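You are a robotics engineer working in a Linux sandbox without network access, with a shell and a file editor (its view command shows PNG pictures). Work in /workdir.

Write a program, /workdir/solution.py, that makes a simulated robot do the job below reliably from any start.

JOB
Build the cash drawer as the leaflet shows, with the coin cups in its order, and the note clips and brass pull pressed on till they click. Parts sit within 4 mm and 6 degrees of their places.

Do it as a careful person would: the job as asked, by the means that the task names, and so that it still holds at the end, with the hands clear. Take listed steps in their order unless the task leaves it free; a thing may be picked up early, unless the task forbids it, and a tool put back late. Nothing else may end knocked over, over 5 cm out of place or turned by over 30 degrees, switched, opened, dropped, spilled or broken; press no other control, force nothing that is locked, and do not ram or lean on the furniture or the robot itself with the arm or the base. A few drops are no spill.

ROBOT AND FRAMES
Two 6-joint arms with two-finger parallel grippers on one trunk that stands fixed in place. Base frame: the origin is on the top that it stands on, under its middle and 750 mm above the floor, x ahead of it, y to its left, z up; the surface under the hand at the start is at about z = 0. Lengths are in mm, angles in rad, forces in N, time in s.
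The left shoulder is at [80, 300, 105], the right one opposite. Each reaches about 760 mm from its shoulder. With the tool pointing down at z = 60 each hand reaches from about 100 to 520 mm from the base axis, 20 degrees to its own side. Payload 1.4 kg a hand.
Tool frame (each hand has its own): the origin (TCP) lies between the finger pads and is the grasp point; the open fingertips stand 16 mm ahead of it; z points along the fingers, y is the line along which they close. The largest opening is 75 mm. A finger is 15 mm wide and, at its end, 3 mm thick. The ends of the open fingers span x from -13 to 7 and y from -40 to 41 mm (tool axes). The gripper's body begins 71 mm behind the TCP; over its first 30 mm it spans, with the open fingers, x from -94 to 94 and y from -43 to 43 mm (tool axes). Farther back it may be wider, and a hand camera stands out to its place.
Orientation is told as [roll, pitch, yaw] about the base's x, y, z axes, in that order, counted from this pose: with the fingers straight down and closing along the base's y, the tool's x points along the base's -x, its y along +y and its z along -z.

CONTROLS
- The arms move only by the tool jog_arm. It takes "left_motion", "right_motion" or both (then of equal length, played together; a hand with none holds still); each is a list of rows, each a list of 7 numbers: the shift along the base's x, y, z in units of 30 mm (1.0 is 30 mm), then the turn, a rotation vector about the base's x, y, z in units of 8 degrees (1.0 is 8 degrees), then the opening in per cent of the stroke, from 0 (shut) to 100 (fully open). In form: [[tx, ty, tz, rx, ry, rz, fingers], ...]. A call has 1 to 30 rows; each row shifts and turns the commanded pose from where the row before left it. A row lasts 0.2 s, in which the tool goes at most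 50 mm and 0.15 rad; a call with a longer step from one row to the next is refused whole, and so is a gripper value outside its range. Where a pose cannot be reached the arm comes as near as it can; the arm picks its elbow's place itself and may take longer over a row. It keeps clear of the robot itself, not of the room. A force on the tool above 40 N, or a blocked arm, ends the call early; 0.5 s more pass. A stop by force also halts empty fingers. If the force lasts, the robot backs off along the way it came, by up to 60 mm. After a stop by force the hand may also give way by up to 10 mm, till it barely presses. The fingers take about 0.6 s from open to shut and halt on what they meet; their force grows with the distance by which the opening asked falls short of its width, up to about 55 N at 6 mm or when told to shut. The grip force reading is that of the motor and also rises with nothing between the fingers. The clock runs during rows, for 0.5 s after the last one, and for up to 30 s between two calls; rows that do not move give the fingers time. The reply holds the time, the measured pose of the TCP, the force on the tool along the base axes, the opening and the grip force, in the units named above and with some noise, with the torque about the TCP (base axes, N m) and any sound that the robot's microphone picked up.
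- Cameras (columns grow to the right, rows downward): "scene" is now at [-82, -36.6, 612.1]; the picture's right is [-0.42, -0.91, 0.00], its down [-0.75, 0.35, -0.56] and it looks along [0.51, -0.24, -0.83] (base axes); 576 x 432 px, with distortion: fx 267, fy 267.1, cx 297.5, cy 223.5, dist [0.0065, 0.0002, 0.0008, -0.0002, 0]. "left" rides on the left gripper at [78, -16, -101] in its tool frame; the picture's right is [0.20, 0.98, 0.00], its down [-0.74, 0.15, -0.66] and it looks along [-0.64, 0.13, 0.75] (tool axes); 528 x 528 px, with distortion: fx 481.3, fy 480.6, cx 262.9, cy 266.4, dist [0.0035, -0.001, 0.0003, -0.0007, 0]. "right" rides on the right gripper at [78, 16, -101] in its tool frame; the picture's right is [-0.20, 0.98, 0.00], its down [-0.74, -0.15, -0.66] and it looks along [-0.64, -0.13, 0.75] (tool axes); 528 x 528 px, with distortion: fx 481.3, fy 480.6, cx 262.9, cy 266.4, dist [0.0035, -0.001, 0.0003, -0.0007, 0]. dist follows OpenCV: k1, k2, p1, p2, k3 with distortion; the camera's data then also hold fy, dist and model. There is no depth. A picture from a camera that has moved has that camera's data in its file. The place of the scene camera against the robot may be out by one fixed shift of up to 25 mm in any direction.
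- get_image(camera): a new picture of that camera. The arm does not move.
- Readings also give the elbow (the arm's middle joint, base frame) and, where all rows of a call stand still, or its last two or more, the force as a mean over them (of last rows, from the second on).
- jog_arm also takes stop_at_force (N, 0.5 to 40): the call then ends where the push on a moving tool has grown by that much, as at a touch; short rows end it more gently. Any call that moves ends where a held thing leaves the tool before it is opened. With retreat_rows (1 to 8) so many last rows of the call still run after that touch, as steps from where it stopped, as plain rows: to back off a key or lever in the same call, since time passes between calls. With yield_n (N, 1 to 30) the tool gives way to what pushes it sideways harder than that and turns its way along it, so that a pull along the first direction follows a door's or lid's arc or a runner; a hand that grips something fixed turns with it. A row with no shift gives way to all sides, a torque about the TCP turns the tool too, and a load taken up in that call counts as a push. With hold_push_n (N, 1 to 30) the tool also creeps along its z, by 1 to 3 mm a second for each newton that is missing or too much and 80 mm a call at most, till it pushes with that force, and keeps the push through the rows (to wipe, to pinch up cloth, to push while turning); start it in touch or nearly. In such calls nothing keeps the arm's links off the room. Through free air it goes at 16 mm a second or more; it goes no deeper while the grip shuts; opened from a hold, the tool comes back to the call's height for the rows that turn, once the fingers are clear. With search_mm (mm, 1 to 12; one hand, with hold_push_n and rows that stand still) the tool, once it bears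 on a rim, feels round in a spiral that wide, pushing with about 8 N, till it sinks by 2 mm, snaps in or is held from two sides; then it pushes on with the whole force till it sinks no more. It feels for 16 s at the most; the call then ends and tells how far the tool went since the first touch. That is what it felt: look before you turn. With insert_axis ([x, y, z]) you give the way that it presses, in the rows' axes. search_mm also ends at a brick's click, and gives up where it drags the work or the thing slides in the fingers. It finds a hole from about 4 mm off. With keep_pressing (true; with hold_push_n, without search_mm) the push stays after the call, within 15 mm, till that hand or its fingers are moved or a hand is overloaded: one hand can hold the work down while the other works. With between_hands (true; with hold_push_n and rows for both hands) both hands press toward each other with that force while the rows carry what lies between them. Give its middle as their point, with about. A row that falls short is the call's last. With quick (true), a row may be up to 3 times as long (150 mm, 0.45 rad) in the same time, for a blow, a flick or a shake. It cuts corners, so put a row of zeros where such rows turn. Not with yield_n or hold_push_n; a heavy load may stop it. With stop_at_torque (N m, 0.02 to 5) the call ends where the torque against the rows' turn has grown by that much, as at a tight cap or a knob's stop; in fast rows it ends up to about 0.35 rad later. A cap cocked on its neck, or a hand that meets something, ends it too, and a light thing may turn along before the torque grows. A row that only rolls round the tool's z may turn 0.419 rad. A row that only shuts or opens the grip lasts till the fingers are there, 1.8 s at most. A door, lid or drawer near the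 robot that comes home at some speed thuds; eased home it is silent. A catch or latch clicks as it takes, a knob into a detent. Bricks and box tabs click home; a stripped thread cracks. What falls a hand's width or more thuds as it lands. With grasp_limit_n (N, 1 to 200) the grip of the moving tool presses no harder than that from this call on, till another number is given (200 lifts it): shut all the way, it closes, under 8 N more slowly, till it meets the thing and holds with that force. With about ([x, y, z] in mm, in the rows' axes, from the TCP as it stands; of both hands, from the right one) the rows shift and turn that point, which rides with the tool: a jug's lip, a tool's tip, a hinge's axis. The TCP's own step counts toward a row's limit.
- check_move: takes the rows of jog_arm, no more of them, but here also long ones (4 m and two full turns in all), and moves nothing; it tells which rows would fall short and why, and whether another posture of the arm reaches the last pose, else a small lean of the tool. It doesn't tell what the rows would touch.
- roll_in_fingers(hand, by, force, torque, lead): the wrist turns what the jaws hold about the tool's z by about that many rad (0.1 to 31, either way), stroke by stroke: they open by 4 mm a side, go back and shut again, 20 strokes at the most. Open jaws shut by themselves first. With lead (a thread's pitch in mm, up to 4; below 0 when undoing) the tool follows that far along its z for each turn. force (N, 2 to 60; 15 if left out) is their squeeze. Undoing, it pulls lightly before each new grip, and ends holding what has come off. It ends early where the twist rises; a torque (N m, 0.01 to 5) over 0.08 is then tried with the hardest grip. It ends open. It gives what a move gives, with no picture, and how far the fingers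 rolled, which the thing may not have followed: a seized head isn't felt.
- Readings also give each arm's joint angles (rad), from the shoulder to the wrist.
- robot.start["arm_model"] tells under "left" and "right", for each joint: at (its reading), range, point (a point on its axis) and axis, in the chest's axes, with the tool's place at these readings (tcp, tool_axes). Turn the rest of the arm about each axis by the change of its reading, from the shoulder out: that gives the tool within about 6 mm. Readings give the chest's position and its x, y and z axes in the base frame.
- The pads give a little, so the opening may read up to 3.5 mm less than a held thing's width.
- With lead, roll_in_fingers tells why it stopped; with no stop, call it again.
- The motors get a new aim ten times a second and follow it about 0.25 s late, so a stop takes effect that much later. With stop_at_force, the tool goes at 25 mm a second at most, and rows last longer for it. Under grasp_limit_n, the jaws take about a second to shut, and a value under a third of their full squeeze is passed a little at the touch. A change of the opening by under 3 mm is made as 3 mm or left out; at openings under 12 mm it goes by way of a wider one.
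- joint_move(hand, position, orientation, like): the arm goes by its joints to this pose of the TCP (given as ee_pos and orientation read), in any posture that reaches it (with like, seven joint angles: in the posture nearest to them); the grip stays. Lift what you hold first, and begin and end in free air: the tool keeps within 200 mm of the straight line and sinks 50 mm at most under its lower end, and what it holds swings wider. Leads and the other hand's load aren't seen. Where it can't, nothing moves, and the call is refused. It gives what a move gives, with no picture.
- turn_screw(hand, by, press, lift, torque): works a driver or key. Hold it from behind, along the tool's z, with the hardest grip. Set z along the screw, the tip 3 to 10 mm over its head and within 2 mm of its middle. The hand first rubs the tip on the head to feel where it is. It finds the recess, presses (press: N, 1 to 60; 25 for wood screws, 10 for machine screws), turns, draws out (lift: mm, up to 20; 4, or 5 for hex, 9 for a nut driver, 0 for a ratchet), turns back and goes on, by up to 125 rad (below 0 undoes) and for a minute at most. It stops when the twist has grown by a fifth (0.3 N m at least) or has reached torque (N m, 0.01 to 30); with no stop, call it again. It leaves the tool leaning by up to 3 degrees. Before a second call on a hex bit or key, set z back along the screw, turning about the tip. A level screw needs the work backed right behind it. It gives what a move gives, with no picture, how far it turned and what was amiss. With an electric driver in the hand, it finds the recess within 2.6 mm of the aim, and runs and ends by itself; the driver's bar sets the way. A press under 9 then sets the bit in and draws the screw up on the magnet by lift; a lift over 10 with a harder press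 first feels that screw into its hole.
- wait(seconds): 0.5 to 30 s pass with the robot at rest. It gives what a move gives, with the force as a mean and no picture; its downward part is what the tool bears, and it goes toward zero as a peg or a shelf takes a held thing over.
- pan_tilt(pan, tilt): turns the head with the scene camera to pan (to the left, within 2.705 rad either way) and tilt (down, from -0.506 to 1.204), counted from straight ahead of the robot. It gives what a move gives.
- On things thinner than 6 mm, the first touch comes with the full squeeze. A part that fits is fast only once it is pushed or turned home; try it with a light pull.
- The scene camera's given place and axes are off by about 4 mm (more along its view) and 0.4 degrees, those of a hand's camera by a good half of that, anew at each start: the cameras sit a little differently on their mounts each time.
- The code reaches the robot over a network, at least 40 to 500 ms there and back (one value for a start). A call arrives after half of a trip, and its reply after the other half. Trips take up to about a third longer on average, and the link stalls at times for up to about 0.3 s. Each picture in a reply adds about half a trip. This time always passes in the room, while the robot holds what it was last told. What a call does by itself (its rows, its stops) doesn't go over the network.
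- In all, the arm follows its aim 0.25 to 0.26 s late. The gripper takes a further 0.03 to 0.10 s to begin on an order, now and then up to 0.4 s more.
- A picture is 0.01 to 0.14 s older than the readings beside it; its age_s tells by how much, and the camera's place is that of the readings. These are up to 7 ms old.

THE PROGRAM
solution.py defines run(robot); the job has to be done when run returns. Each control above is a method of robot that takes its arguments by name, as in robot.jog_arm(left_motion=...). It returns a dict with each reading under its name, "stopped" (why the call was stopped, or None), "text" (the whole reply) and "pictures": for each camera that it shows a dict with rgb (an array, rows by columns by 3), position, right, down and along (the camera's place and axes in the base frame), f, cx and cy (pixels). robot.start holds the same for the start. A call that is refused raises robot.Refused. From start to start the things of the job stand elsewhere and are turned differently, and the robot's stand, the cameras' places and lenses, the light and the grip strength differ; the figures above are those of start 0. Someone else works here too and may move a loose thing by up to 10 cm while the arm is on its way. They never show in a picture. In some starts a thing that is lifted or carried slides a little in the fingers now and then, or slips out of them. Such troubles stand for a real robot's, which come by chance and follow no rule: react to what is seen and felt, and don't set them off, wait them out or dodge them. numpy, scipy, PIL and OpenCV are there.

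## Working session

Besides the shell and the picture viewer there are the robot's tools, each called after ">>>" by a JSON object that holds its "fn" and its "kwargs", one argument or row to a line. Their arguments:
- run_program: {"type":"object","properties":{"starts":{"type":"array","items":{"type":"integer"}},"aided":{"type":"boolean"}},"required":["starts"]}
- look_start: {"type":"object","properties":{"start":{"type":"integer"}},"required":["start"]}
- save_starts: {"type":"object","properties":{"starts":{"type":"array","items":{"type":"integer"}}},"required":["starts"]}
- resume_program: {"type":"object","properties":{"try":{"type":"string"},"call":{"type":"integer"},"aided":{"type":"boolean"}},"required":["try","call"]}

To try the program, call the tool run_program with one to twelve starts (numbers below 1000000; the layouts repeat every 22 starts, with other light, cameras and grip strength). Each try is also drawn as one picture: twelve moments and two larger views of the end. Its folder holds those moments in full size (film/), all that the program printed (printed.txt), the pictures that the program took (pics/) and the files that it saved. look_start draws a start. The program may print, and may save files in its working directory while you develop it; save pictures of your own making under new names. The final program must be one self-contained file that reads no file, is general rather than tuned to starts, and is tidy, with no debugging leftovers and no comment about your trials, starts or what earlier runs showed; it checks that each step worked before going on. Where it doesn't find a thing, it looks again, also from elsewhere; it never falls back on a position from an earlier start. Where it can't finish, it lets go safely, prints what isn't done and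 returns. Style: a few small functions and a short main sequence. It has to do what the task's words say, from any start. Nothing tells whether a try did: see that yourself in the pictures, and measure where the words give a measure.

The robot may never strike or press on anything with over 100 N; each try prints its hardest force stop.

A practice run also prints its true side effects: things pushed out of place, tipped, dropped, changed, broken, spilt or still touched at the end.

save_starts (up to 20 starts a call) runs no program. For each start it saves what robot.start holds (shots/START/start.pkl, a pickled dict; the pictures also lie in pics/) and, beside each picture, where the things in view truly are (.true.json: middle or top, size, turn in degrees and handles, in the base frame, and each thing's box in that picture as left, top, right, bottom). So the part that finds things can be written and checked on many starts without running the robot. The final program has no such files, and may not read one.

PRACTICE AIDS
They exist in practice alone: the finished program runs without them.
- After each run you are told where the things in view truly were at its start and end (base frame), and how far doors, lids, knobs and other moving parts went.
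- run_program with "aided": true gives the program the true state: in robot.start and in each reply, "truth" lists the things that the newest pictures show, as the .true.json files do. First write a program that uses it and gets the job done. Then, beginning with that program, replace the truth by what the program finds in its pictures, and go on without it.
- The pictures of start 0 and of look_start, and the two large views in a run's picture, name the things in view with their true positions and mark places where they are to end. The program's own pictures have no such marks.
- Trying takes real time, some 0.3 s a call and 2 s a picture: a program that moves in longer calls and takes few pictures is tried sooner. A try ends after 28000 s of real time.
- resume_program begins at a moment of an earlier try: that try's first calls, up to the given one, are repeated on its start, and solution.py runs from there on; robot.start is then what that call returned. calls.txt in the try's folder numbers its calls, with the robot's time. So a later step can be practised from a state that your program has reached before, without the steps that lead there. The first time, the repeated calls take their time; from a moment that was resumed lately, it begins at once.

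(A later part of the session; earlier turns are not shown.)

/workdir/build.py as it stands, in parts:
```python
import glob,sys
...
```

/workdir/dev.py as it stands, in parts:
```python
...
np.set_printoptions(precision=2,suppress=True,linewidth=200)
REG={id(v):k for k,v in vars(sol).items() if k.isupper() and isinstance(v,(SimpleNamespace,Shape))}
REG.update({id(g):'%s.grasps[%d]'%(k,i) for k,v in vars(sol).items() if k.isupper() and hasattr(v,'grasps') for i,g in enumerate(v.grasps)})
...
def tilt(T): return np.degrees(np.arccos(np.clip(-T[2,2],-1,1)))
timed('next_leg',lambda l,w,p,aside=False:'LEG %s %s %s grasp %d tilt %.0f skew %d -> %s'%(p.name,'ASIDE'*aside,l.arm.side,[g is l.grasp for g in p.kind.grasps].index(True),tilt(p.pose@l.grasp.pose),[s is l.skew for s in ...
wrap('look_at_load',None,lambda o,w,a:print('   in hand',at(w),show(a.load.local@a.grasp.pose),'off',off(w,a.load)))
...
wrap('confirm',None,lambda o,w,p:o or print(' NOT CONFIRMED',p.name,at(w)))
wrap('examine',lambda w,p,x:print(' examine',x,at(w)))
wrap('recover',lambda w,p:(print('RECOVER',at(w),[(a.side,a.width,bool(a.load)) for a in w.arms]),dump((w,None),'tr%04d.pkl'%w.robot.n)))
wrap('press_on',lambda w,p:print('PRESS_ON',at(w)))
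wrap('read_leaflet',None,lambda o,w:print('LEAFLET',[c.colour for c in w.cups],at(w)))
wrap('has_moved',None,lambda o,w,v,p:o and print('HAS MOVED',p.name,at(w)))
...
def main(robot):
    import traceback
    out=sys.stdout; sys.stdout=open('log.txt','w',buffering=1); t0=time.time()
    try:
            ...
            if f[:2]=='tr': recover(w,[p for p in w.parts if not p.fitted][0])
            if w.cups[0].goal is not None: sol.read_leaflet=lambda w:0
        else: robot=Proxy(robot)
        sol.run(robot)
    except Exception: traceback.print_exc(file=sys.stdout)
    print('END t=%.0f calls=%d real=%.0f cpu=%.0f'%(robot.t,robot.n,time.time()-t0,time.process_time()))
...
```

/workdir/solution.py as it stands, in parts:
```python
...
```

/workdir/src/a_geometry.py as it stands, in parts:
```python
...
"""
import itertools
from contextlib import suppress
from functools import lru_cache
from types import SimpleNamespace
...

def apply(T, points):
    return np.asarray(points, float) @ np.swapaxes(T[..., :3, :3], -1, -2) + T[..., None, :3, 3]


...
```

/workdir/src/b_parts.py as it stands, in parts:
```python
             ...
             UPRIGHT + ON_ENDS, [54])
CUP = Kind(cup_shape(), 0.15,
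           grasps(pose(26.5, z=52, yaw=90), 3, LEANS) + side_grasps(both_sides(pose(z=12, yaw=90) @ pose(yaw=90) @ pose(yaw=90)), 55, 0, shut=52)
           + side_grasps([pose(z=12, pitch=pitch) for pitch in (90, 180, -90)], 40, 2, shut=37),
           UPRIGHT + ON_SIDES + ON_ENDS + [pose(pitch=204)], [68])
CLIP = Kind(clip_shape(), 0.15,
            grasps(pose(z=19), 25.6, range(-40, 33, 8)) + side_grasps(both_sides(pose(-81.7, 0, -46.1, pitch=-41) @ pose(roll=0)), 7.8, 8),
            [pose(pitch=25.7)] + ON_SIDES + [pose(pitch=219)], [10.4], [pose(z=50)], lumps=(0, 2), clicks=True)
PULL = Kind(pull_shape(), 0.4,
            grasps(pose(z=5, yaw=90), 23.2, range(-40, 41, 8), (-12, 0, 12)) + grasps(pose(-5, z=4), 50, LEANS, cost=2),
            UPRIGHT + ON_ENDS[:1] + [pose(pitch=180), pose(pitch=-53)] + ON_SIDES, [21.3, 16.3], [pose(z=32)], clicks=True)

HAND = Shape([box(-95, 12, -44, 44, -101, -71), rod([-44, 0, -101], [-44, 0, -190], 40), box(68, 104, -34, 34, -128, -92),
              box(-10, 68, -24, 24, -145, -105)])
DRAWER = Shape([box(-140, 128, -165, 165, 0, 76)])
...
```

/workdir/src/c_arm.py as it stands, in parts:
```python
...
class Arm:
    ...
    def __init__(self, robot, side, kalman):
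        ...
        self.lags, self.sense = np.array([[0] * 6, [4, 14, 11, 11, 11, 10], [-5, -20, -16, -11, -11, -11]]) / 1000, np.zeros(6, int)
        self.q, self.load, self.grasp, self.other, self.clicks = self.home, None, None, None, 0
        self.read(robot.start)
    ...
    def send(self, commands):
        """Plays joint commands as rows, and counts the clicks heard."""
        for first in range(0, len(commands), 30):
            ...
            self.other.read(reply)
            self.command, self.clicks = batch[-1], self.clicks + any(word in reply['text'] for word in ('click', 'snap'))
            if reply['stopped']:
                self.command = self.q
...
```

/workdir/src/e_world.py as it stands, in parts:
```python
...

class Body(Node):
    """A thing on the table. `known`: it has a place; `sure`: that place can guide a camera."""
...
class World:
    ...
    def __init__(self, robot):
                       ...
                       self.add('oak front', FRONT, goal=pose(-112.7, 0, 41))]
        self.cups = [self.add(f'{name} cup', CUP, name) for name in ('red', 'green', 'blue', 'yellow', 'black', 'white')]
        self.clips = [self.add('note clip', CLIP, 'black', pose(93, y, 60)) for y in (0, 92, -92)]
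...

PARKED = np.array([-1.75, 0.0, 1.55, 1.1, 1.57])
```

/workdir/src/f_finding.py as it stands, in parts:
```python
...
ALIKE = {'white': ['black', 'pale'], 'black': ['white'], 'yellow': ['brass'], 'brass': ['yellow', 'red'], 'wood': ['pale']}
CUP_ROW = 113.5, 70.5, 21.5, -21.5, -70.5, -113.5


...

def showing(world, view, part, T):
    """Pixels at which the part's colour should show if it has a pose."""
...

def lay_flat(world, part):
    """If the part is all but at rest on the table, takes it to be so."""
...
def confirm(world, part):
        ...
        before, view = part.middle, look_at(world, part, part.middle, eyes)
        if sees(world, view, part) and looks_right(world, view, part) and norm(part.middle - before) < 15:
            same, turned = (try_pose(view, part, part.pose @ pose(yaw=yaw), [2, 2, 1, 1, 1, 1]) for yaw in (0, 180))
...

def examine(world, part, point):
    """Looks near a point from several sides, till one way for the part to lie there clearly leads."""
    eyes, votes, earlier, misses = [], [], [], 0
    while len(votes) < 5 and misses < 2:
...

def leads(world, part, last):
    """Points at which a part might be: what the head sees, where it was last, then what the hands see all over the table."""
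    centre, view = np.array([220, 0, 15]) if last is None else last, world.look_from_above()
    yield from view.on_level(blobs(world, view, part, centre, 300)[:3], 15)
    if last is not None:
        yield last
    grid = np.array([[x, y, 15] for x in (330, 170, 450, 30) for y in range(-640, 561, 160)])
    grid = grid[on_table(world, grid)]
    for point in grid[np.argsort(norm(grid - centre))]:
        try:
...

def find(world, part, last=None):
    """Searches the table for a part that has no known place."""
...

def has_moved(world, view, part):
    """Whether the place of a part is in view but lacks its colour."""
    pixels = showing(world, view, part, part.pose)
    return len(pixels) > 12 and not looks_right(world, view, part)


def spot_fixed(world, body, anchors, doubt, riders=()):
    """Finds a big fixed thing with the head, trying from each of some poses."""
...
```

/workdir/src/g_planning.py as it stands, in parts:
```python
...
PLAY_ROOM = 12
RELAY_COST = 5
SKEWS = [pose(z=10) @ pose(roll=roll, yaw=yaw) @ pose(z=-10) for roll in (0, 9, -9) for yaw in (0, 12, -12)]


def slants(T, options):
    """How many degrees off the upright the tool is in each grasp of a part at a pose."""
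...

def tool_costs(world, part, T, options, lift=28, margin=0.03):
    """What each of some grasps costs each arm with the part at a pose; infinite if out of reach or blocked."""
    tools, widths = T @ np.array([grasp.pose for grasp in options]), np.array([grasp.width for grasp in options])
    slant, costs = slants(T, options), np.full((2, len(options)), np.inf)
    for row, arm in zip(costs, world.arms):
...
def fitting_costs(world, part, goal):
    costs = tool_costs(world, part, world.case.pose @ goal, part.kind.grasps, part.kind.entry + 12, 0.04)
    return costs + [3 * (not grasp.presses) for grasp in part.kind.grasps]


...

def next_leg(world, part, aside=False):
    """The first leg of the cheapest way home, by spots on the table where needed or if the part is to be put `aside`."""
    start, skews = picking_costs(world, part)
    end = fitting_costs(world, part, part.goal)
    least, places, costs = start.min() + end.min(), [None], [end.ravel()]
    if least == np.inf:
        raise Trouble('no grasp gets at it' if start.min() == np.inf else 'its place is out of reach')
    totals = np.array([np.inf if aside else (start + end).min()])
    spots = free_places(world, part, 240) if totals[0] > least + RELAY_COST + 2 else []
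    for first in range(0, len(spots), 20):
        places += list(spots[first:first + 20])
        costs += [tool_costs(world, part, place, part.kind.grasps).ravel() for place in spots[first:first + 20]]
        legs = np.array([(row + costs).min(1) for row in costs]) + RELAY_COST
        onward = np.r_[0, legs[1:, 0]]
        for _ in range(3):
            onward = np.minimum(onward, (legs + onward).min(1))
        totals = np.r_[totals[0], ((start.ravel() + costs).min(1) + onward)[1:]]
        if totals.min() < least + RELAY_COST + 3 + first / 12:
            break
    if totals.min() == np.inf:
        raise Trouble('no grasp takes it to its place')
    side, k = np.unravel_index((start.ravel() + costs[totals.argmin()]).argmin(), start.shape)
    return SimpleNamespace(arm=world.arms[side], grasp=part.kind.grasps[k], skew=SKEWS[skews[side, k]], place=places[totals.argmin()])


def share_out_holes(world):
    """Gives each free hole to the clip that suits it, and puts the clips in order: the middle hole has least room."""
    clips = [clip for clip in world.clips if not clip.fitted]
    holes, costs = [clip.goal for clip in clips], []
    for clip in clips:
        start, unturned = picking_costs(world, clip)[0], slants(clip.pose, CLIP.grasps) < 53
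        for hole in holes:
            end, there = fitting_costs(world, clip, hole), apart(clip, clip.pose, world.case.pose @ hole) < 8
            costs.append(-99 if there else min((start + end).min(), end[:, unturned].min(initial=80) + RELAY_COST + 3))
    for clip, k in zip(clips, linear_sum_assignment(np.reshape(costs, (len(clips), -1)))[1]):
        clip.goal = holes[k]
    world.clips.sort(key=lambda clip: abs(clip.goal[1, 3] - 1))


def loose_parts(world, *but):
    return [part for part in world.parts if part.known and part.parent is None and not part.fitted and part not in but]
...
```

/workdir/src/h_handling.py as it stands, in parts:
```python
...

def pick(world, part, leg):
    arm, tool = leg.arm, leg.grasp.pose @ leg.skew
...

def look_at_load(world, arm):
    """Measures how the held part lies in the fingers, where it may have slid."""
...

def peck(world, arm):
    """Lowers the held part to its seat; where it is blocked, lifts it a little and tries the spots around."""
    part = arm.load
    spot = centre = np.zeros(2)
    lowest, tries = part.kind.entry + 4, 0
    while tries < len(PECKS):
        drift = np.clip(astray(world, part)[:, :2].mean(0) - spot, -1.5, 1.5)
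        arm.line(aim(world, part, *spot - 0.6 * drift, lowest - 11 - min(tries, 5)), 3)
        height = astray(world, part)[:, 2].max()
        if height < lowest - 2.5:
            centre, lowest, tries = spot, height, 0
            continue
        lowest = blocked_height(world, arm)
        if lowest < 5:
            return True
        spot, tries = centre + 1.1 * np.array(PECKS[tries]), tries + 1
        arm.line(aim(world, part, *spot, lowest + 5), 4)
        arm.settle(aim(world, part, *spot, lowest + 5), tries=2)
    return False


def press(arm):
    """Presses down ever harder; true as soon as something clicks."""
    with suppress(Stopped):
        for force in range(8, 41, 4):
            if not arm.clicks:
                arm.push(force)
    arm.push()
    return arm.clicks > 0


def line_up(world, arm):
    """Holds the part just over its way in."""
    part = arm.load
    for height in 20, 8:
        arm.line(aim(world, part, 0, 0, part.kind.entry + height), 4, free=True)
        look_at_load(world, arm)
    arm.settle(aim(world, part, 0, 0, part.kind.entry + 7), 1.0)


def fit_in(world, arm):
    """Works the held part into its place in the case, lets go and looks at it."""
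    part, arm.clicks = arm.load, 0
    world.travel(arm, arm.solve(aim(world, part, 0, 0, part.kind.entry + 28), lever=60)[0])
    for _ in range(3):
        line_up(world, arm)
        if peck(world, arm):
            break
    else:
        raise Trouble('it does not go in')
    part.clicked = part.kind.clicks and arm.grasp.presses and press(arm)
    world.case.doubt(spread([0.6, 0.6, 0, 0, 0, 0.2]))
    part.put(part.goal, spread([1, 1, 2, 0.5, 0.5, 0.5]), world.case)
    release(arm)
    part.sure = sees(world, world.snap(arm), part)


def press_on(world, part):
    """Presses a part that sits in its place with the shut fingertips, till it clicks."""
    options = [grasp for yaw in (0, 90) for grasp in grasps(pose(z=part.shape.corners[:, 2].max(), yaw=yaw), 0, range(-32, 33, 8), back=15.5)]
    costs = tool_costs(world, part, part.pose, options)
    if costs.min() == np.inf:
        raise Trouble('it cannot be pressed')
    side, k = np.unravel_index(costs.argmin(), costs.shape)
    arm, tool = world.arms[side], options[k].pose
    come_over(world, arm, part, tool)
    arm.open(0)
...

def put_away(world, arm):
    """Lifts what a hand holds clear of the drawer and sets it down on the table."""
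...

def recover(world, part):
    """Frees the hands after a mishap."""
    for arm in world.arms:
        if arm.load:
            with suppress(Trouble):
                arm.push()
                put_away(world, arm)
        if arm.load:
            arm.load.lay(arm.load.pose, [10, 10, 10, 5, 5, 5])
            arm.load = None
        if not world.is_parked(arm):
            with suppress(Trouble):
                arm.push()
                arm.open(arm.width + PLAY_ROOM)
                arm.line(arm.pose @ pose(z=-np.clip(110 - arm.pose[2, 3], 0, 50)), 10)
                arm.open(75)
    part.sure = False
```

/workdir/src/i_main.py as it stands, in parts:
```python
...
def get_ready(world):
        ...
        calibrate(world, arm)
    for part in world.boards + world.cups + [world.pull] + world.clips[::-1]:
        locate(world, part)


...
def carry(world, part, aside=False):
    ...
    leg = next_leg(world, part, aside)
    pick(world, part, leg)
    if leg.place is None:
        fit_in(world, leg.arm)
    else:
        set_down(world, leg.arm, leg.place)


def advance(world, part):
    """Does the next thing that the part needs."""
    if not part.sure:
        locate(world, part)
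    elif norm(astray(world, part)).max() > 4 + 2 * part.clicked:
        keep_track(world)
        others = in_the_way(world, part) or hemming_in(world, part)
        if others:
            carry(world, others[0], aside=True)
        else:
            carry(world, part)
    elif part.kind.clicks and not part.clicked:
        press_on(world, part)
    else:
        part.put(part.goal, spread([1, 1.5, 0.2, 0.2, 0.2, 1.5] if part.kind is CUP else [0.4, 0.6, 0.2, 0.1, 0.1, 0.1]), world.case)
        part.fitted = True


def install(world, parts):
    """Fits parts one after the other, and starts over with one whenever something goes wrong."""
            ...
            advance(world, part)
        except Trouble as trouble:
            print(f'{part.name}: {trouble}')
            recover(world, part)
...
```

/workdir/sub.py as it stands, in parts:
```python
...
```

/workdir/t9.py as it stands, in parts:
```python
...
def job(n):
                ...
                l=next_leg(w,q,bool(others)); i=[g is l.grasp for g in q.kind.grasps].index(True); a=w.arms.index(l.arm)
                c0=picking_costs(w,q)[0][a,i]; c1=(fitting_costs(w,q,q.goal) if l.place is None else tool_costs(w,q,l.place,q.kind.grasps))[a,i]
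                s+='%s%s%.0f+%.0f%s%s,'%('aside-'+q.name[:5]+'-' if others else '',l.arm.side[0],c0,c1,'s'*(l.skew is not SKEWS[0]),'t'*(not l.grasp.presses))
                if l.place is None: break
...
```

```bash
cd /workdir && cat > /tmp/e2.py <<'E'
from sub import *
f='src/b_parts.py'
cut(f,'CUP = Kind','HAND = ','''CUP = Kind(cup_shape(), 0.15,
           grasps(pose(26.5, z=52, yaw=90), 3, LEANS) + side_grasps(both_sides(pose(z=12, pitch=90)), 55, 0, shut=51)
           + side_grasps([pose(z=12, pitch=pitch) for pitch in (90, 180, -90)], 40, 2, shut=36),
           UPRIGHT + ON_SIDES + ON_ENDS + [pose(pitch=204)], [68])
CLIP = Kind(clip_shape(), 0.15,
            grasps(pose(z=19), 25.6, range(-40, 33, 8)) + side_grasps(both_sides(pose(-81.7, 0, -46.1, pitch=-41)), 7.8, 7),
            [pose(pitch=25.7)] + ON_SIDES + [pose(pitch=219)], [10.4], [pose(z=50)], lumps=(0, 2), clicks=True)
PULL = Kind(pull_shape(), 0.4,
            grasps(pose(z=5, yaw=90), 23.2, range(-40, 41, 8), (-12, 0, 12)) + grasps(pose(-5, z=4), 50, LEANS, cost=2)
            + side_grasps([pose(-8, z=-5, pitch=180), pose(z=-3, pitch=-90)], 50, 6) + side_grasps(both_sides(pose(z=-3, pitch=90)), 23.2, -16),
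            UPRIGHT + ON_ENDS[:1] + [pose(pitch=180), pose(pitch=-53)] + ON_SIDES, [21.3, 16.3], [pose(z=32)], clicks=True)

''')
f='src/c_arm.py'
sub(f,"self.q, self.load, self.grasp, self.other, self.clicks = self.home, None, None, None, 0","self.q, self.load, self.grasp, self.other, self.clicked = self.home, None, None, None, False")
sub(f,'"""Plays joint commands as rows, and counts the clicks heard."""','"""Plays joint commands as rows, and listens for what clicks home or pops out."""')
sub(f,"""            self.command, self.clicks = batch[-1], self.clicks + any(word in reply['text'] for word in ('click', 'snap'))
""","""            self.command = batch[-1]
            for sound in re.findall('click|snap|pop', reply['text']):
                self.clicked = sound != 'pop'
""")
sub('src/a_geometry.py',"import itertools\n","import itertools\nimport re\n")
sub('src/a_geometry.py',"def apply(T, points):",'''def turn_between(T, other):
    """The angle between two poses, in degrees."""
    return np.degrees(norm(to_twist(inv(T) @ other)[3:]))


def apply(T, points):''')
f='src/e_world.py'
sub(f,"""        self.cups = [self.add(f'{name} cup', CUP, name) for name in ('red', 'green', 'blue', 'yellow', 'black', 'white')]""",
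"""        self.cups = [self.add(f'{name} cup', CUP, name, pose(-74.5, y, 8)) for name, y in zip(CUP_COLOURS, CUP_ROW)]""")
sub(f,"class Body(Node):","""CUP_COLOURS = 'red', 'green', 'blue', 'yellow', 'black', 'white'
CUP_ROW = 113.5, 70.5, 21.5, -21.5, -70.5, -113.5
PARKED = np.array([-1.75, 0.0, 1.55, 1.1, 1.57])


class Body(Node):""")
sub(f,"\n\nPARKED = np.array([-1.75, 0.0, 1.55, 1.1, 1.57])\n" ,"") if open(f).read().rstrip().endswith('1.57])') and False else None
s=open(f).read(); i=s.rindex("\n\nPARKED ="); open(f,'w').write(s[:i])
f='src/f_finding.py'
sub(f,"CUP_ROW = 113.5, 70.5, 21.5, -21.5, -70.5, -113.5\n","")
cut(f,"def showing(","def lay_flat",'''def colour_found(world, view, part, T):
    """How likely each pixel is to be of the part's colour, where it should show if it has a pose."""
    inside = view.paint(np.zeros_like(view.open), part.kind.painted, T, 1)
    pixels = np.argwhere((inside * view.open)[::2, ::2])[:, ::-1] * 2
    placed = [(part.kind.painted, T)] + [(shape, node.pose) for node, shape in world.things(part)]
    u, v = pixels[view.cast([(shape, inv(view.camera.pose) @ T) for shape, T in placed], pixels)[2] == 0].T
    return colour_shares(world, view)[part.colour][v, u]


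def looks_right(world, view, part, T):
    """Whether the part has its colour where it should show. Wood is too like the table to tell."""
    found = colour_found(world, view, part, T)
    return part.colour == 'wood' or found.sum() > 0.3 * len(found)


''')
sub(f,"looks_right(world, view, part) and norm","looks_right(world, view, part, part.pose) and norm")
cut(f,"def has_moved","def spot_fixed",'''def has_moved(world, view, part):
    """Whether the place of a part is in view but lacks its colour."""
    found = colour_found(world, view, part, part.pose)
    return part.colour != 'wood' and len(found) > 12 and found.mean() < 0.15


''')
sub(f,'''def examine(world, part, point):
    """Looks near a point from several sides, till one way for the part to lie there clearly leads."""
    eyes, votes, earlier, misses = [], [], [], 0''','''def examine(world, part, point, earlier):
    """Looks near a point from several sides, till one way for the part to lie there clearly leads."""
    eyes, votes, misses = [], [], 0''')
cut(f,"def leads(","    grid = np.array([[x, y, 15]",'''def leads(world, part, last):
    """Points at which a part might be: where it was last, what the head sees, then what the hands see all over the table."""
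    centre = np.array([220, 0, 15])
    for T in last:
        centre = np.minimum(apply(T, [part.shape.middle])[0], [np.inf, np.inf, 45])
        yield centre
    view = world.look_from_above()
    yield from view.on_level(blobs(world, view, part, centre, 300)[:3], 15)
''')
cut(f,"def find(","def has_moved",'''def find(world, part):
    """Searches the table for a part."""
    last = [part.pose] * part.known
    part.known = False
    for point in leads(world, part, last):
        with suppress(Trouble):
            if examine(world, part, point, last):
                part.failed *= any(apart(part, T, part.pose) < 10 for T in last)
                return
    raise Trouble('it is nowhere to be seen')


def locate(world, part):
    """Makes sure of a part's place. After a failed grasp it is not enough that it seems to be where it was."""
    part.sure = False
    if not part.known or part.failed or not confirm(world, part):
        find(world, part)
    part.sure = True


''')
f='src/g_planning.py'
sub(f,"RELAY_COST = 5\n","RELAY_COST, PASSING_COST = 5, 6\n")
sub(f,"    return costs + [3 * (not grasp.presses) for grasp in part.kind.grasps]\n","""    return np.where([grasp.seats for grasp in part.kind.grasps], costs, np.inf)


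def hand_gap(grasp, others):
    \"\"\"The least gap between a hand in one grasp and a hand in each of some others.\"\"\"
    fingers, gaps = finger_shape(round(grasp.width + PLAY_ROOM)), []
    for other in others:
        points = np.r_[finger_shape(round(other.width + PLAY_ROOM)).skin(7), HAND.skin(24)]
        points = apply(inv(grasp.pose) @ other.pose, points)
        gaps.append(min(fingers.gap(points).min(), HAND.gap(points).min()))
    return np.array(gaps)


@lru_cache(maxsize=None)
def change_costs(kind):
    \"\"\"What it costs to get from each grasp of each arm to each other: nothing to keep it, more to pass the part over.\"\"\"
    seating = np.array([grasp.seats for grasp in kind.grasps])
    passing = np.full((len(seating),) * 2, np.inf)
    for k in np.nonzero(~seating)[0]:
        gaps = hand_gap(kind.grasps[k], list(itertools.compress(kind.grasps, seating)))
        passing[k, seating] = np.where(gaps > 6, PASSING_COST + (30 - gaps) / 6, np.inf)
    keeping = np.where(np.eye(len(seating)), 0, np.inf)
    return np.block([[keeping, passing], [passing, keeping]])


def meeting(world, giver, grasp):
    \"\"\"Joint angles at which an arm holds out its load so that the other gets it in a grasp; None if there are none.\"\"\"
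    taker, given, count = giver.other, inv(giver.load.local), 1500
    down = Rotation.align_vectors([[0, 0, -1]], [given[:3, 2] + grasp.pose[:3, 2] + 0.01])[0].as_rotvec()
    places = world.random.uniform([220, -90, 170, 0, 0, -np.pi], [440, 90, 280, 0, 0, np.pi], (count, 6))
    leans = world.random.normal(size=(count, 6)) * [0, 0, 0, 0.25, 0.25, 0]
    poses = from_twist(places) @ from_twist(leans) @ from_twist(np.r_[0, 0, 0, down]) @ pose(*-grasp.pose[:3, 3])
    costs, angles = 0, {}
    for arm, tool in (giver, given), (taker, grasp.pose):
        angles[arm], miss = arm.solve(np.array([poses @ tool, poses @ tool @ pose(z=-60)]), margin=0.12)
        costs += np.where(miss.max(0) < 2, norm((angles[arm][0] - arm.usual) * [0.5, 1, 1, 0.7, 1.5, 0.3]), np.inf)
    for k in np.argsort(costs)[:20]:
        if costs[k] < np.inf and all(world.room(arm, angles[arm][:, k], but=[arm.other]).min() > 25 for arm in angles):
            return angles[giver][0, k]
""")
cut(f,"def next_leg","def loose_parts",'''def next_leg(world, part, aside=False):
    """The first leg of the cheapest way home, by spots on the table where needed or if the part is to be put `aside`.

    `takers` lists the other hand's grasps, the best first, if the part is to be passed over on this leg.
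    """
    start, skews = picking_costs(world, part)
    end, change = fitting_costs(world, part, part.goal), change_costs(part.kind)
    least, places, costs = start.min() + end.min(), [None], [end.ravel()]
    if least == np.inf:
        raise Trouble('no grasp gets at it' if start.min() == np.inf else 'its place is out of reach')
    start, held = start.reshape(-1, 1) + change, [np.full(end.size, np.inf)]
    totals = np.array([np.inf if aside else (start + costs[0]).min()])
    spots = free_places(world, part, 240) if totals[0] > least + RELAY_COST + 4 else []
    for first in range(0, len(spots), 20):
        for place in spots[first:first + 20]:
            places.append(place)
            costs.append(tool_costs(world, part, place, part.kind.grasps).ravel())
            held.append((costs[-1][:, None] + change).min(0))
        legs = np.array([(row + costs).min(1) for row in held]) + RELAY_COST
        onward = np.r_[0, legs[1:, 0]]
        for _ in range(3):
            onward = np.minimum(onward, (legs + onward).min(1))
        totals = np.r_[totals[0], ((start.min(0) + costs).min(1) + onward)[1:]]
        if totals.min() < least + RELAY_COST + 3 + first / 12:
            break
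    if totals.min() == np.inf:
        raise Trouble('no grasp takes it to its place')
    ways = (start + costs[totals.argmin()]).reshape(end.shape * 2)
    side, k, last, _ = np.unravel_index(ways.argmin(), ways.shape)
    takers = [part.kind.grasps[n] for n in np.argsort(ways[side, k, last]) if last != side and ways[side, k, last, n] < np.inf]
    return SimpleNamespace(arm=world.arms[side], grasp=part.kind.grasps[k], skew=SKEWS[skews[side, k]], takers=takers,
                           place=places[totals.argmin()])


def share_out_holes(world):
    """Gives each free hole to the clip that suits it, and puts the clips in order: the middle hole has least room."""
    clips = [clip for clip in world.clips if not clip.fitted]
    holes, costs = [clip.goal for clip in clips], []
    for clip in clips:
        held = (picking_costs(world, clip)[0].reshape(-1, 1) + change_costs(CLIP)).min(0)
        for hole in holes:
            end, there = fitting_costs(world, clip, hole).ravel(), apart(clip, clip.pose, world.case.pose @ hole) < 8
            costs.append(-99 if there else min((held + end).min(), held.min() + end.min() + RELAY_COST + 3, 99))
    for clip, k in zip(clips, linear_sum_assignment(np.reshape(costs, (len(clips), -1)))[1]):
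        clip.goal = holes[k]
    world.clips.sort(key=lambda clip: abs(clip.goal[1, 3] - 1))


''')
cut(f,"def slants","def tool_costs","")
sub(f,"slant, costs = slants(T, options), np.full((2, len(options)), np.inf)","slant, costs = np.degrees(np.arccos(np.clip(-tools[:, 2, 2], -1, 1))), np.full((2, len(options)), np.inf)")

f='src/h_handling.py'
cut(f,"def pick(","def look_at_load",'''def grab(world, arm, part, grasp, skew=SKEWS[0]):
    """Shuts a hand on the part. The grasp stays on the part's list of failed ones till the caller strikes it off."""
    tool = grasp.pose @ skew
    come_over(world, arm, part, tool)
    part.failed.append((arm, grasp))
    arm.open(grasp.width + PLAY_ROOM)
    arm.settle(part.pose @ tool @ pose(z=-28), 2.5)
    arm.line(part.pose @ tool, 10, free=True)
    arm.settle(part.pose @ tool)
    if norm((inv(part.pose @ tool) @ arm.pose)[:3, 3]) > 5:
        raise Trouble('the hand does not get to it')
    arm.open(grasp.shut)
    arm.grasp = grasp
    if not arm.grips():
        raise Trouble(f'the fingers shut to {arm.width} mm')
    hold(arm, part, grasp)


def pick(world, part, leg):
    """Takes the part and lifts it, right out of the drawer if it is in there."""
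    off = astray(world, part).mean(0)
    grab(world, leg.arm, part, leg.grasp, leg.skew)
    leg.arm.line(pose(z=max(28, (part.kind.entry + 10 - off[2]) * (norm(off[:2]) < 10))) @ leg.arm.pose, 10, free=True)
    look_at_load(world, leg.arm)
    part.failed.pop()


def pass_over(world, giver, options):
    """Hands the load to the other arm, in the first of some grasps that it can reach."""
    part = giver.load
    for grasp in options:
        angles = meeting(world, giver, grasp)
        if angles is not None:
            world.travel(giver, angles)
            grab(world, giver.other, part, grasp)
            release(giver)
            look_at_load(world, giver.other)
            return part.failed.pop()
    raise Trouble('the hands cannot meet')


def release(arm, force=0):
    """Opens the hand, while it bears down with a force, and backs it away."""
    arm.push(force)
    arm.load = None
    arm.open(arm.width + PLAY_ROOM)
    arm.line(arm.pose @ pose(z=-60), 12, free=True)
    arm.open(75)


''')
cut(f,"def peck(","def line_up",'''def peck(world, arm):
    """Lowers the held part to its seat; where it is blocked, lifts it a little and tries the spots around.

    A board that catches at one end swings in the fingers. It is then moved away from that end, and
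    once it has swung far it is left to slide down by itself. Returns the height reached, None if it stays out.
    """
    part = arm.load
    spot = centre = np.zeros(2)
    lowest, tries = part.kind.entry + 4, 0
    while tries < len(PECKS):
        before, drift = part.local, np.clip(astray(world, part)[:, :2].mean(0) - spot, -1.5, 1.5)
        arm.line(aim(world, part, *spot - 0.6 * drift, lowest - 11 - min(tries, 5)), 3)
        if part in world.boards:
            look_at_load(world, arm)
        heights = astray(world, part)[:, 2]
        if heights.max() < lowest - 2.5 and turn_between(before, part.local) < 2:
            centre, lowest, tries = spot, heights.max(), 0
            continue
        lowest = blocked_height(world, arm)
        if lowest < 5:
            return lowest
        if part in world.boards and turn_between(before, part.local) > 2:
            end = part.goal[:2, :3] @ part.shape.corners[heights.argmax()]
            centre = np.clip(centre - 0.8 * end / norm(end), -1.6, 1.6)
        spot, tries = centre + 1.1 * np.array(PECKS[tries]), tries + 1
        arm.line(aim(world, part, *spot, lowest + 5), 4)
        arm.settle(aim(world, part, *spot, lowest + 5), tries=2)
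        if turn_between(inv(arm.grasp.pose), part.local) > 16:
            if lowest > part.kind.entry - 10 or part not in world.boards:
                raise Trouble('it has swung too far in the fingers')
            return lowest


def press(arm):
    """Presses down ever harder, till something clicks."""
    with suppress(Stopped):
        for force in range(8, 41, 4):
            if not arm.clicked:
                arm.push(force)


''')
cut(f,"def fit_in(","def put_away",'''def fit_in(world, arm):
    """Works the held part into its place in the case, lets go and looks at it."""
    part, arm.clicked = arm.load, False
    world.travel(arm, arm.solve(aim(world, part, 0, 0, part.kind.entry + 28), lever=60)[0])
    for _ in range(2):
        line_up(world, arm)
        height = peck(world, arm)
        if height is not None:
            break
    else:
        raise Trouble('it does not go in')
    if part.kind.clicks:
        press(arm)
    world.case.doubt(spread([0.6, 0.6, 0, 0, 0, 0.2]))
    part.put(part.goal, spread([1, 1, max(1.5, height / 2), 0.5, 0.5, 0.5]), world.case)
    release(arm, 9 * part.kind.clicks)
    part.clicked = arm.clicked
    part.sure = sees(world, world.snap(arm), part) and is_seated(world, part)


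def is_seated(world, part):
    """Whether the part is seen at its place; heights are seen less well than the rest."""
    return norm(astray(world, part) * [1, 1, 0.7]).max() < 4 + 2 * part.clicked


''')
cut(f,"def recover(",None,'''def recover(world, part):
    """Frees the hands after a mishap, an empty one first."""
    for arm in sorted(world.arms, key=lambda arm: arm.load is not None):
        if arm.load:
            with suppress(Trouble):
                arm.push()
                put_away(world, arm)
        if arm.load:
            arm.load.lay(arm.load.pose, [10, 10, 10, 5, 5, 5])
            arm.load = None
        if not world.is_parked(arm):
            with suppress(Trouble):
                arm.push()
                arm.open(arm.width + PLAY_ROOM)
                if arm.pose[2, 3] < 100 or arm.other.load:
                    arm.line(arm.pose @ pose(z=-50), 10)
                arm.open(75)
    part.sure = False
''')
f='src/i_main.py'
cut(f,"    pick(world, part, leg)\n","def install",'''    pick(world, part, leg)
    if leg.takers:
        pass_over(world, leg.arm, leg.takers)
    if leg.place is None:
        fit_in(world, part.parent)
    else:
        set_down(world, part.parent, leg.place)


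def advance(world, part):
    """Does the next thing that the part needs."""
    if not part.sure:
        locate(world, part)
    elif not is_seated(world, part) or part.kind.clicks and not part.clicked:
        keep_track(world)
        others = in_the_way(world, part) or hemming_in(world, part)
        carry(world, others[0] if others else part, aside=bool(others))
    else:
        part.put(part.goal, spread([1, 1.5, 0.2, 0.2, 0.2, 1.5] if part.kind is CUP else [0.4, 0.6, 0.2, 0.1, 0.1, 0.1]), world.case)
        part.fitted = True


''')
f='dev.py'
sub(f,"(SimpleNamespace,Shape))","(Kind,Shape))")
sub(f,"wrap('press_on',lambda w,p:print('PRESS_ON',at(w)))\n","wrap('pass_over',lambda w,a,o:print('PASS',at(w)),lambda r,w,a,o:print('PASSED',at(w),a.q,a.other.q))\ntimed('meeting',lambda q,w,a,g:'  meeting grasp %d %s'%([x is g for x in a.load.kind.grasps].index(True),q))\n")
sub(f,"lambda w,p,x:print(' examine',x,at(w))","lambda w,p,x,e:print(' examine',x,at(w))")
sub(f,"wrap('read_leaflet',None,lambda o,w:print('LEAFLET',[c.colour for c in w.cups],at(w)))","wrap('read_leaflet',None,lambda o,w:(setattr(w,'read',True),print('LEAFLET',[c.colour for c in w.cups],at(w))))")
sub(f,"if w.cups[0].goal is not None: sol","if hasattr(w,'read'): sol")
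sub(f,"'home tilt %.0f'%tilt(w.case.pose@p.goal@l.grasp.pose) if l.place is None else show(l.place)))","'PASS '*bool(l.takers)+('home tilt %.0f'%tilt(w.case.pose@p.goal@(l.takers+[l.grasp])[0].pose) if l.place is None else show(l.place))))")
sub(f,"        sol.run(robot)\n","""        if os.path.exists('/workdir/hook.py'): exec(open('/workdir/hook.py').read(),globals())
        sol.run(robot)
""")
f='t9.py'
sub(f,"c1=(fitting_costs(w,q,q.goal) if l.place is None else tool_costs(w,q,l.place,q.kind.grasps))[a,i]","""c1=(fitting_costs(w,q,q.goal) if l.place is None else tool_costs(w,q,l.place,q.kind.grasps)); c1=c1[a,i] if not l.takers else c1[1-a,[g is l.takers[0] for g in q.kind.grasps].index(True)]
                m=''
                if l.takers:
                    T=q.pose; q.put(inv(l.grasp.pose),np.eye(6),l.arm); l.arm.load=q
                    m='P%d'%next((j for j,g in enumerate(l.takers) if meeting(w,l.arm,g) is not None),-1); l.arm.load=None; q.lay(T,[1]*6)""")
sub(f,"'t'*(not l.grasp.presses)","m")
E
python /tmp/e2.py && python build.py && time python t9.py 'range(20)' 2>&1 | cut -c1-400
```

```text
0 y=-215 | green cup r3+4, | note clip l3+0,r1+2, | note clip r3+3, | note clip l3+0,r1+2, | brass pull l6+0s,r0+0, (27s)
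1 y=-215 | yellow cup l1+0,r0+3, | note clip l3+0,r0+3, | note clip l3+0,r0+3, | note clip r3+0,l0+2P0, (23s)
2 y=-165 | red cup r0+0,r0+3, | black cup l0+0,r1+3, | note clip r7+0s,l0+2P0, | note clip l3+3, | note clip l3+0,r1+2, | brass pull l0+0,r1+0, (25s)
3 y=-15 | oak front aside-brass-l0+0,r0+0, | green cup l0+0,l0+3, | white cup l0+7, | note clip l3+3, | note clip l3+3, | note clip l3+7, (15s)
4 y=-15 | red cup r2+8, | yellow cup r19+0s,r0+3, | note clip l3+3, | note clip l3+3, | note clip l3+7, | brass pull l0+0,l0+0, (17s)
5 y=-215 | note clip l3+0,r1+2, | note clip r3+3, | note clip l3+0,r1+2, (14s)
6 y=-115 | oak front aside-blue -r0+0,r0+0, | yellow cup l0+9, | note clip l3+10, | note clip l3+3, | note clip l0+2P0, (13s)
7 y=85 | back board r0+0,l0+0, | note clip l3+3, | note clip l3+3, | note clip l3+3, (15s)
8 y=-165 | black cup l0+0,r2+3, | note clip l0+2P0, | note clip l3+4, | note clip l3+0,r0+3, (16s)
9 y=-215 | yellow cup r2+4, | white cup r4+4s, | note clip l3+0,r1+2, | note clip r3+3, | note clip l3+0,r1+3, (19s)
10 y=-165 | green cup r0+0,r0+3, | blue cup r6+3s, | note clip l3+0,r0+3, | note clip l3+4, | note clip l3+0,r1+3, (20s)
11 y=-215 | note clip l0+2P0, | note clip r3+3, | note clip l0+0,r0+3, (13s)
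12 y=-265 | note clip l3+0,r0+3, | note clip r3+3, | note clip r3+3, | brass pull l11+0s,r0+0, (20s)
13 y=-265 | red cup l0+0,r0+3, | green cup r2+4, | note clip l3+0,r0+3, | note clip r3+3, | note clip r3+3, | brass pull r5+2s,r0+0, (24s)
14 y=-215 | red cup r0+0,r0+3, | yellow cup r3+4, | note clip l0+2P0, | note clip aside-note -l3+0,aside-note -l0+0,no grasp gets at it (16s)
15 y=-165 | note clip l3+0,r0+3, | note clip l3+4, | note clip l3+0,r0+3, (13s)
16 y=-115 | black cup l0+0,r0+3, | note clip l3+10, | note clip l3+3, | note clip l3+0,r0+3, (14s)
17 y=-165 | red cup r0+0,r0+3, | black cup r5+3, | note clip l3+0,r0+3, | note clip l3+4, | note clip l3+0,r0+3, | brass pull r6+1s,r0+0, (26s)
18 y=-215 | note clip l1+0,r1+2, | note clip aside-brass-r0+1,l7+1s,l0+3P0, | note clip l0+2P0, (22s)
19 y=-215 | yellow cup r3+4s, | note clip l3+0,r1+2, | note clip r3+3, | note clip l3+0,r1+2, (15s)
real	3m8.267s
user	6m1.017s
sys	0m1.625s
```

```bash
cd /workdir && sed -i 's/least + RELAY_COST + 4 else/least + RELAY_COST + 2 else/' src/g_planning.py && python build.py && cat data.py | head -60; python - <<'E'
from data import *
for n in (1,2,6,8,11,14,18):
    T=info(n)['things'] if n in RUNS else [t for c in ('scene','left','right') for t in json.load(open(f'/workdir/shots/{n}/pics/000_{c}.true.json'))['things']]
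    print(n,n in RUNS,[(t['name'][:10],np.round(t['centre']).tolist(),round(t['yaw']),t.get('size')) for t in T if 'clip' in t['name'] or 'pull' in t['name']])
E
```

```text
from dev import *
import json,glob
S.quiet=True
RUNS={int(d.split('start')[1]):d for d in sorted(glob.glob('/workdir/runs/02[56]_start*')) if os.path.exists(d+'/things.json')}
def info(n): return json.load(open(RUNS[n]+'/things.json'))
def view_of(n,k): 
    w,a,v=replay(RUNS[n]+'/v%04d.pkl'%k); return w,a,v
def sheet(ims,cols,f='tmp/a.png'):
    h=max(i.shape[0] for i in ims); w=max(i.shape[1] for i in ims); rows=-(-len(ims)//cols); out=np.zeros((rows*h,cols*w,3),np.uint8)
    for k,i in enumerate(ims): out[k//cols*h:k//cols*h+i.shape[0],k%cols*w:k%cols*w+i.shape[1]]=i
    cv2.imwrite('/workdir/'+f,out[...,::-1])
def label(im,s):
    im=np.ascontiguousarray(im); cv2.putText(im,s,(3,14),0,.5,(255,255,0),1,cv2.LINE_AA); return im
def head(n,which=0):
    w,_=load(glob.glob(RUNS[n]+'/ck*.pkl')[0]); _,_,pic=load(RUNS[n]+'/v%04d.pkl'%info(n)['heads'][which]); pic['rgb']=cv2.imdecode(pic['rgb'],1)
    w.head.base=picture_pose(pic); v=View(pic,w.head,[(b,b.shape) for b in w.bodies if b.known]); ok=w.orient(v); return w,v
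1 True [('note clip', [426.0, 150.0, 34.0], -90, [26.0, 92.0, 68.0]), ('note clip', [426.0, 100.0, 34.0], -90, [26.0, 92.0, 68.0]), ('note clip', [330.0, -7.0, 13.0], 86, [26.0, 92.0, 68.0]), ('brass edge', [238.0, 161.0, 9.0], 0, [50.0, 36.0, 18.0])]
2 True [('note clip', [376.0, 200.0, 34.0], -90, [26.0, 92.0, 68.0]), ('note clip', [376.0, 150.0, 34.0], -90, [26.0, 92.0, 68.0]), ('note clip', [349.0, 34.0, 13.0], 72, [26.0, 92.0, 68.0]), ('brass edge', [287.0, 258.0, 9.0], 177, [50.0, 36.0, 18.0])]
6 True [('note clip', [239.0, 135.0, 13.0], -179, [26.0, 92.0, 68.0]), ('note clip', [426.0, 200.0, 34.0], -90, [26.0, 92.0, 68.0]), ('note clip', [426.0, 150.0, 34.0], -90, [26.0, 92.0, 68.0]), ('brass edge', [409.0, 93.0, 23.0], -90, [50.0, 36.0, 18.0])]
8 True [('note clip', [135.0, 160.0, 13.0], 156, [26.0, 92.0, 68.0]), ('note clip', [426.0, 150.0, 34.0], -90, [26.0, 92.0, 68.0]), ('note clip', [426.0, 100.0, 34.0], -90, [26.0, 92.0, 68.0]), ('brass edge', [409.0, 43.0, 23.0], -90, [50.0, 36.0, 18.0])]
11 True [('note clip', [442.0, 164.0, 33.0], -11, [26.0, 92.0, 68.0]), ('note clip', [205.0, 108.0, 13.0], 151, [26.0, 92.0, 68.0]), ('note clip', [426.0, 50.0, 34.0], -90, [26.0, 92.0, 68.0]), ('brass edge', [409.0, -7.0, 23.0], -90, [50.0, 36.0, 18.0])]
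14 True [('note clip', [426.0, 150.0, 34.0], -90, [26.0, 92.0, 68.0]), ('note clip', [421.0, 30.0, 13.0], 23, [26.0, 92.0, 68.0]), ('note clip', [303.0, 62.0, 13.0], 107, [26.0, 92.0, 68.0]), ('brass edge', [363.0, 223.0, 14.0], 53, [50.0, 36.0, 18.0])]
18 True [('note clip', [398.0, 50.0, 13.0], 94, [26.0, 92.0, 68.0]), ('note clip', [438.0, 145.0, 35.0], -38, [26.0, 92.0, 68.0]), ('note clip', [112.0, -131.0, 13.0], 172, [26.0, 92.0, 68.0]), ('brass edge', [409.0, -7.0, 23.0], -90, [50.0, 36.0, 18.0])]
```

```bash
cd /workdir && python - <<'E'
from data import *
ims=[]
for n in (2,14,18,11):
    best=None
    tgt={2:[349,34,13],14:[421,30,13],18:[398,50,13],11:[442,164,33]}[n]
    for f in sorted(glob.glob(RUNS[n]+'/v*.pkl')):
        try:
            class U(pickle.Unpickler):
                def persistent_load(s,k): return None
            w,a,pic=U(open(f,'rb')).load()
        except Exception as e: print(e); continue
        if a is None: continue
        T=picture_pose(pic); p=apply(inv(T),[tgt])[0]; c=np.hypot(p[0],p[1])/p[2]*500+p[2]
        if p[2]>0 and (best is None or c<best[0]): best=c,pic,f
    ims.append(label(cv2.imdecode(best[1]['rgb'],1)[::-1,::-1],str(n)))
sheet(ims,2)
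E
```

```text
(no output)
```

View /workdir/tmp/a.png

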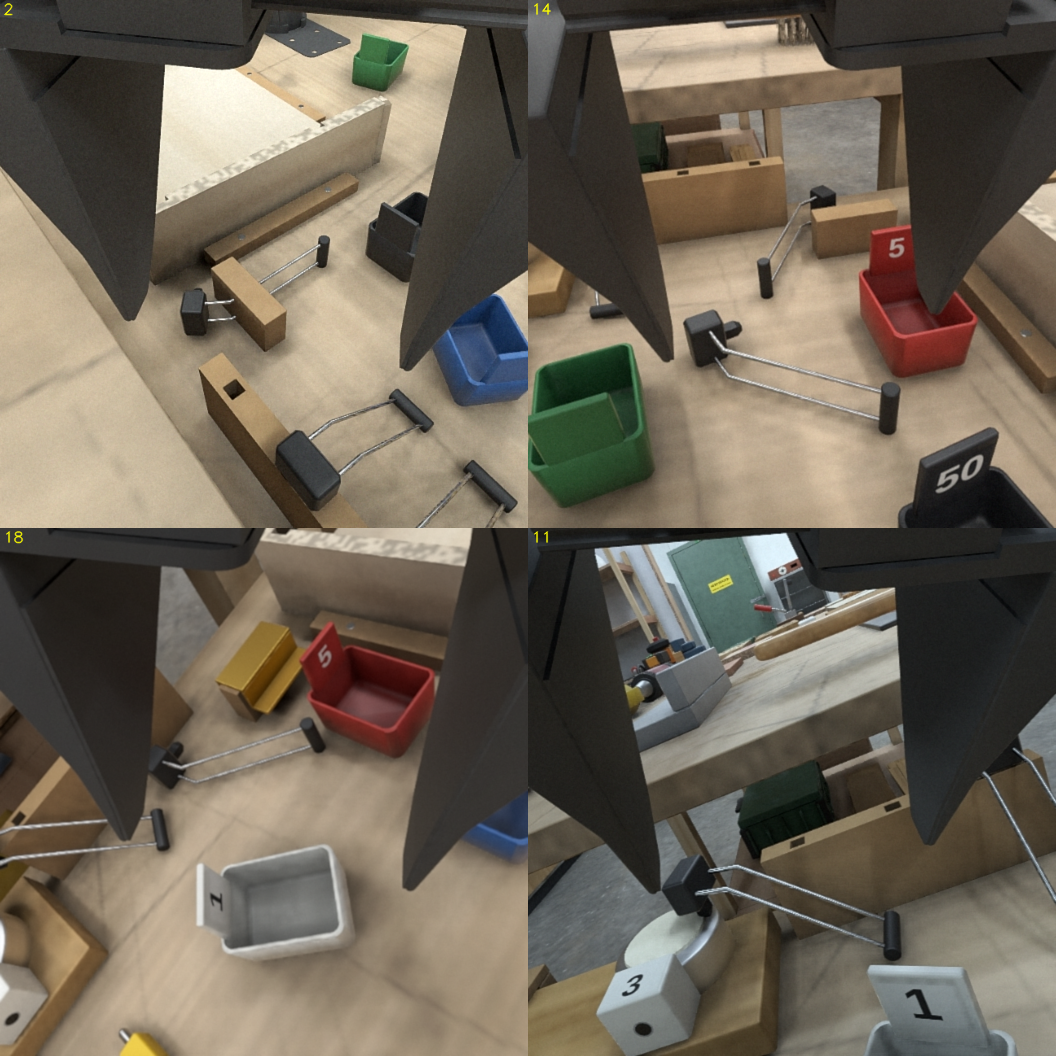

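```bash
cd /workdir && cat > /tmp/e3.py <<'E'
from sub import *
f='src/i_main.py'
sub(f,"""        except Trouble as trouble:
            print(f'{part.name}: {trouble}')""","""        except Exception as trouble:
            print(f'{part.name}: {trouble}')""")
sub(f,"""world.clips[::-1]:
        locate(world, part)""","""world.clips[::-1]:
        with suppress(Trouble):
            locate(world, part)""")
sub('dev.py',"wrap('recover',lambda w,p:(","import traceback\nwrap('recover',lambda w,p:(isinstance(sys.exc_info()[1],(Trouble,type(None))) or traceback.print_exc(file=sys.stdout),")
E
python /tmp/e3.py && python build.py && python -c "import dev" && ls from.txt hook.py 2>&1; free -m
```

```text
ls: cannot access 'from.txt': No such file or directory
ls: cannot access 'hook.py': No such file or directory
               total        used        free      shared  buff/cache   available
Mem:            3984         392        3266          13         553        3591
Swap:              0           0           0
```

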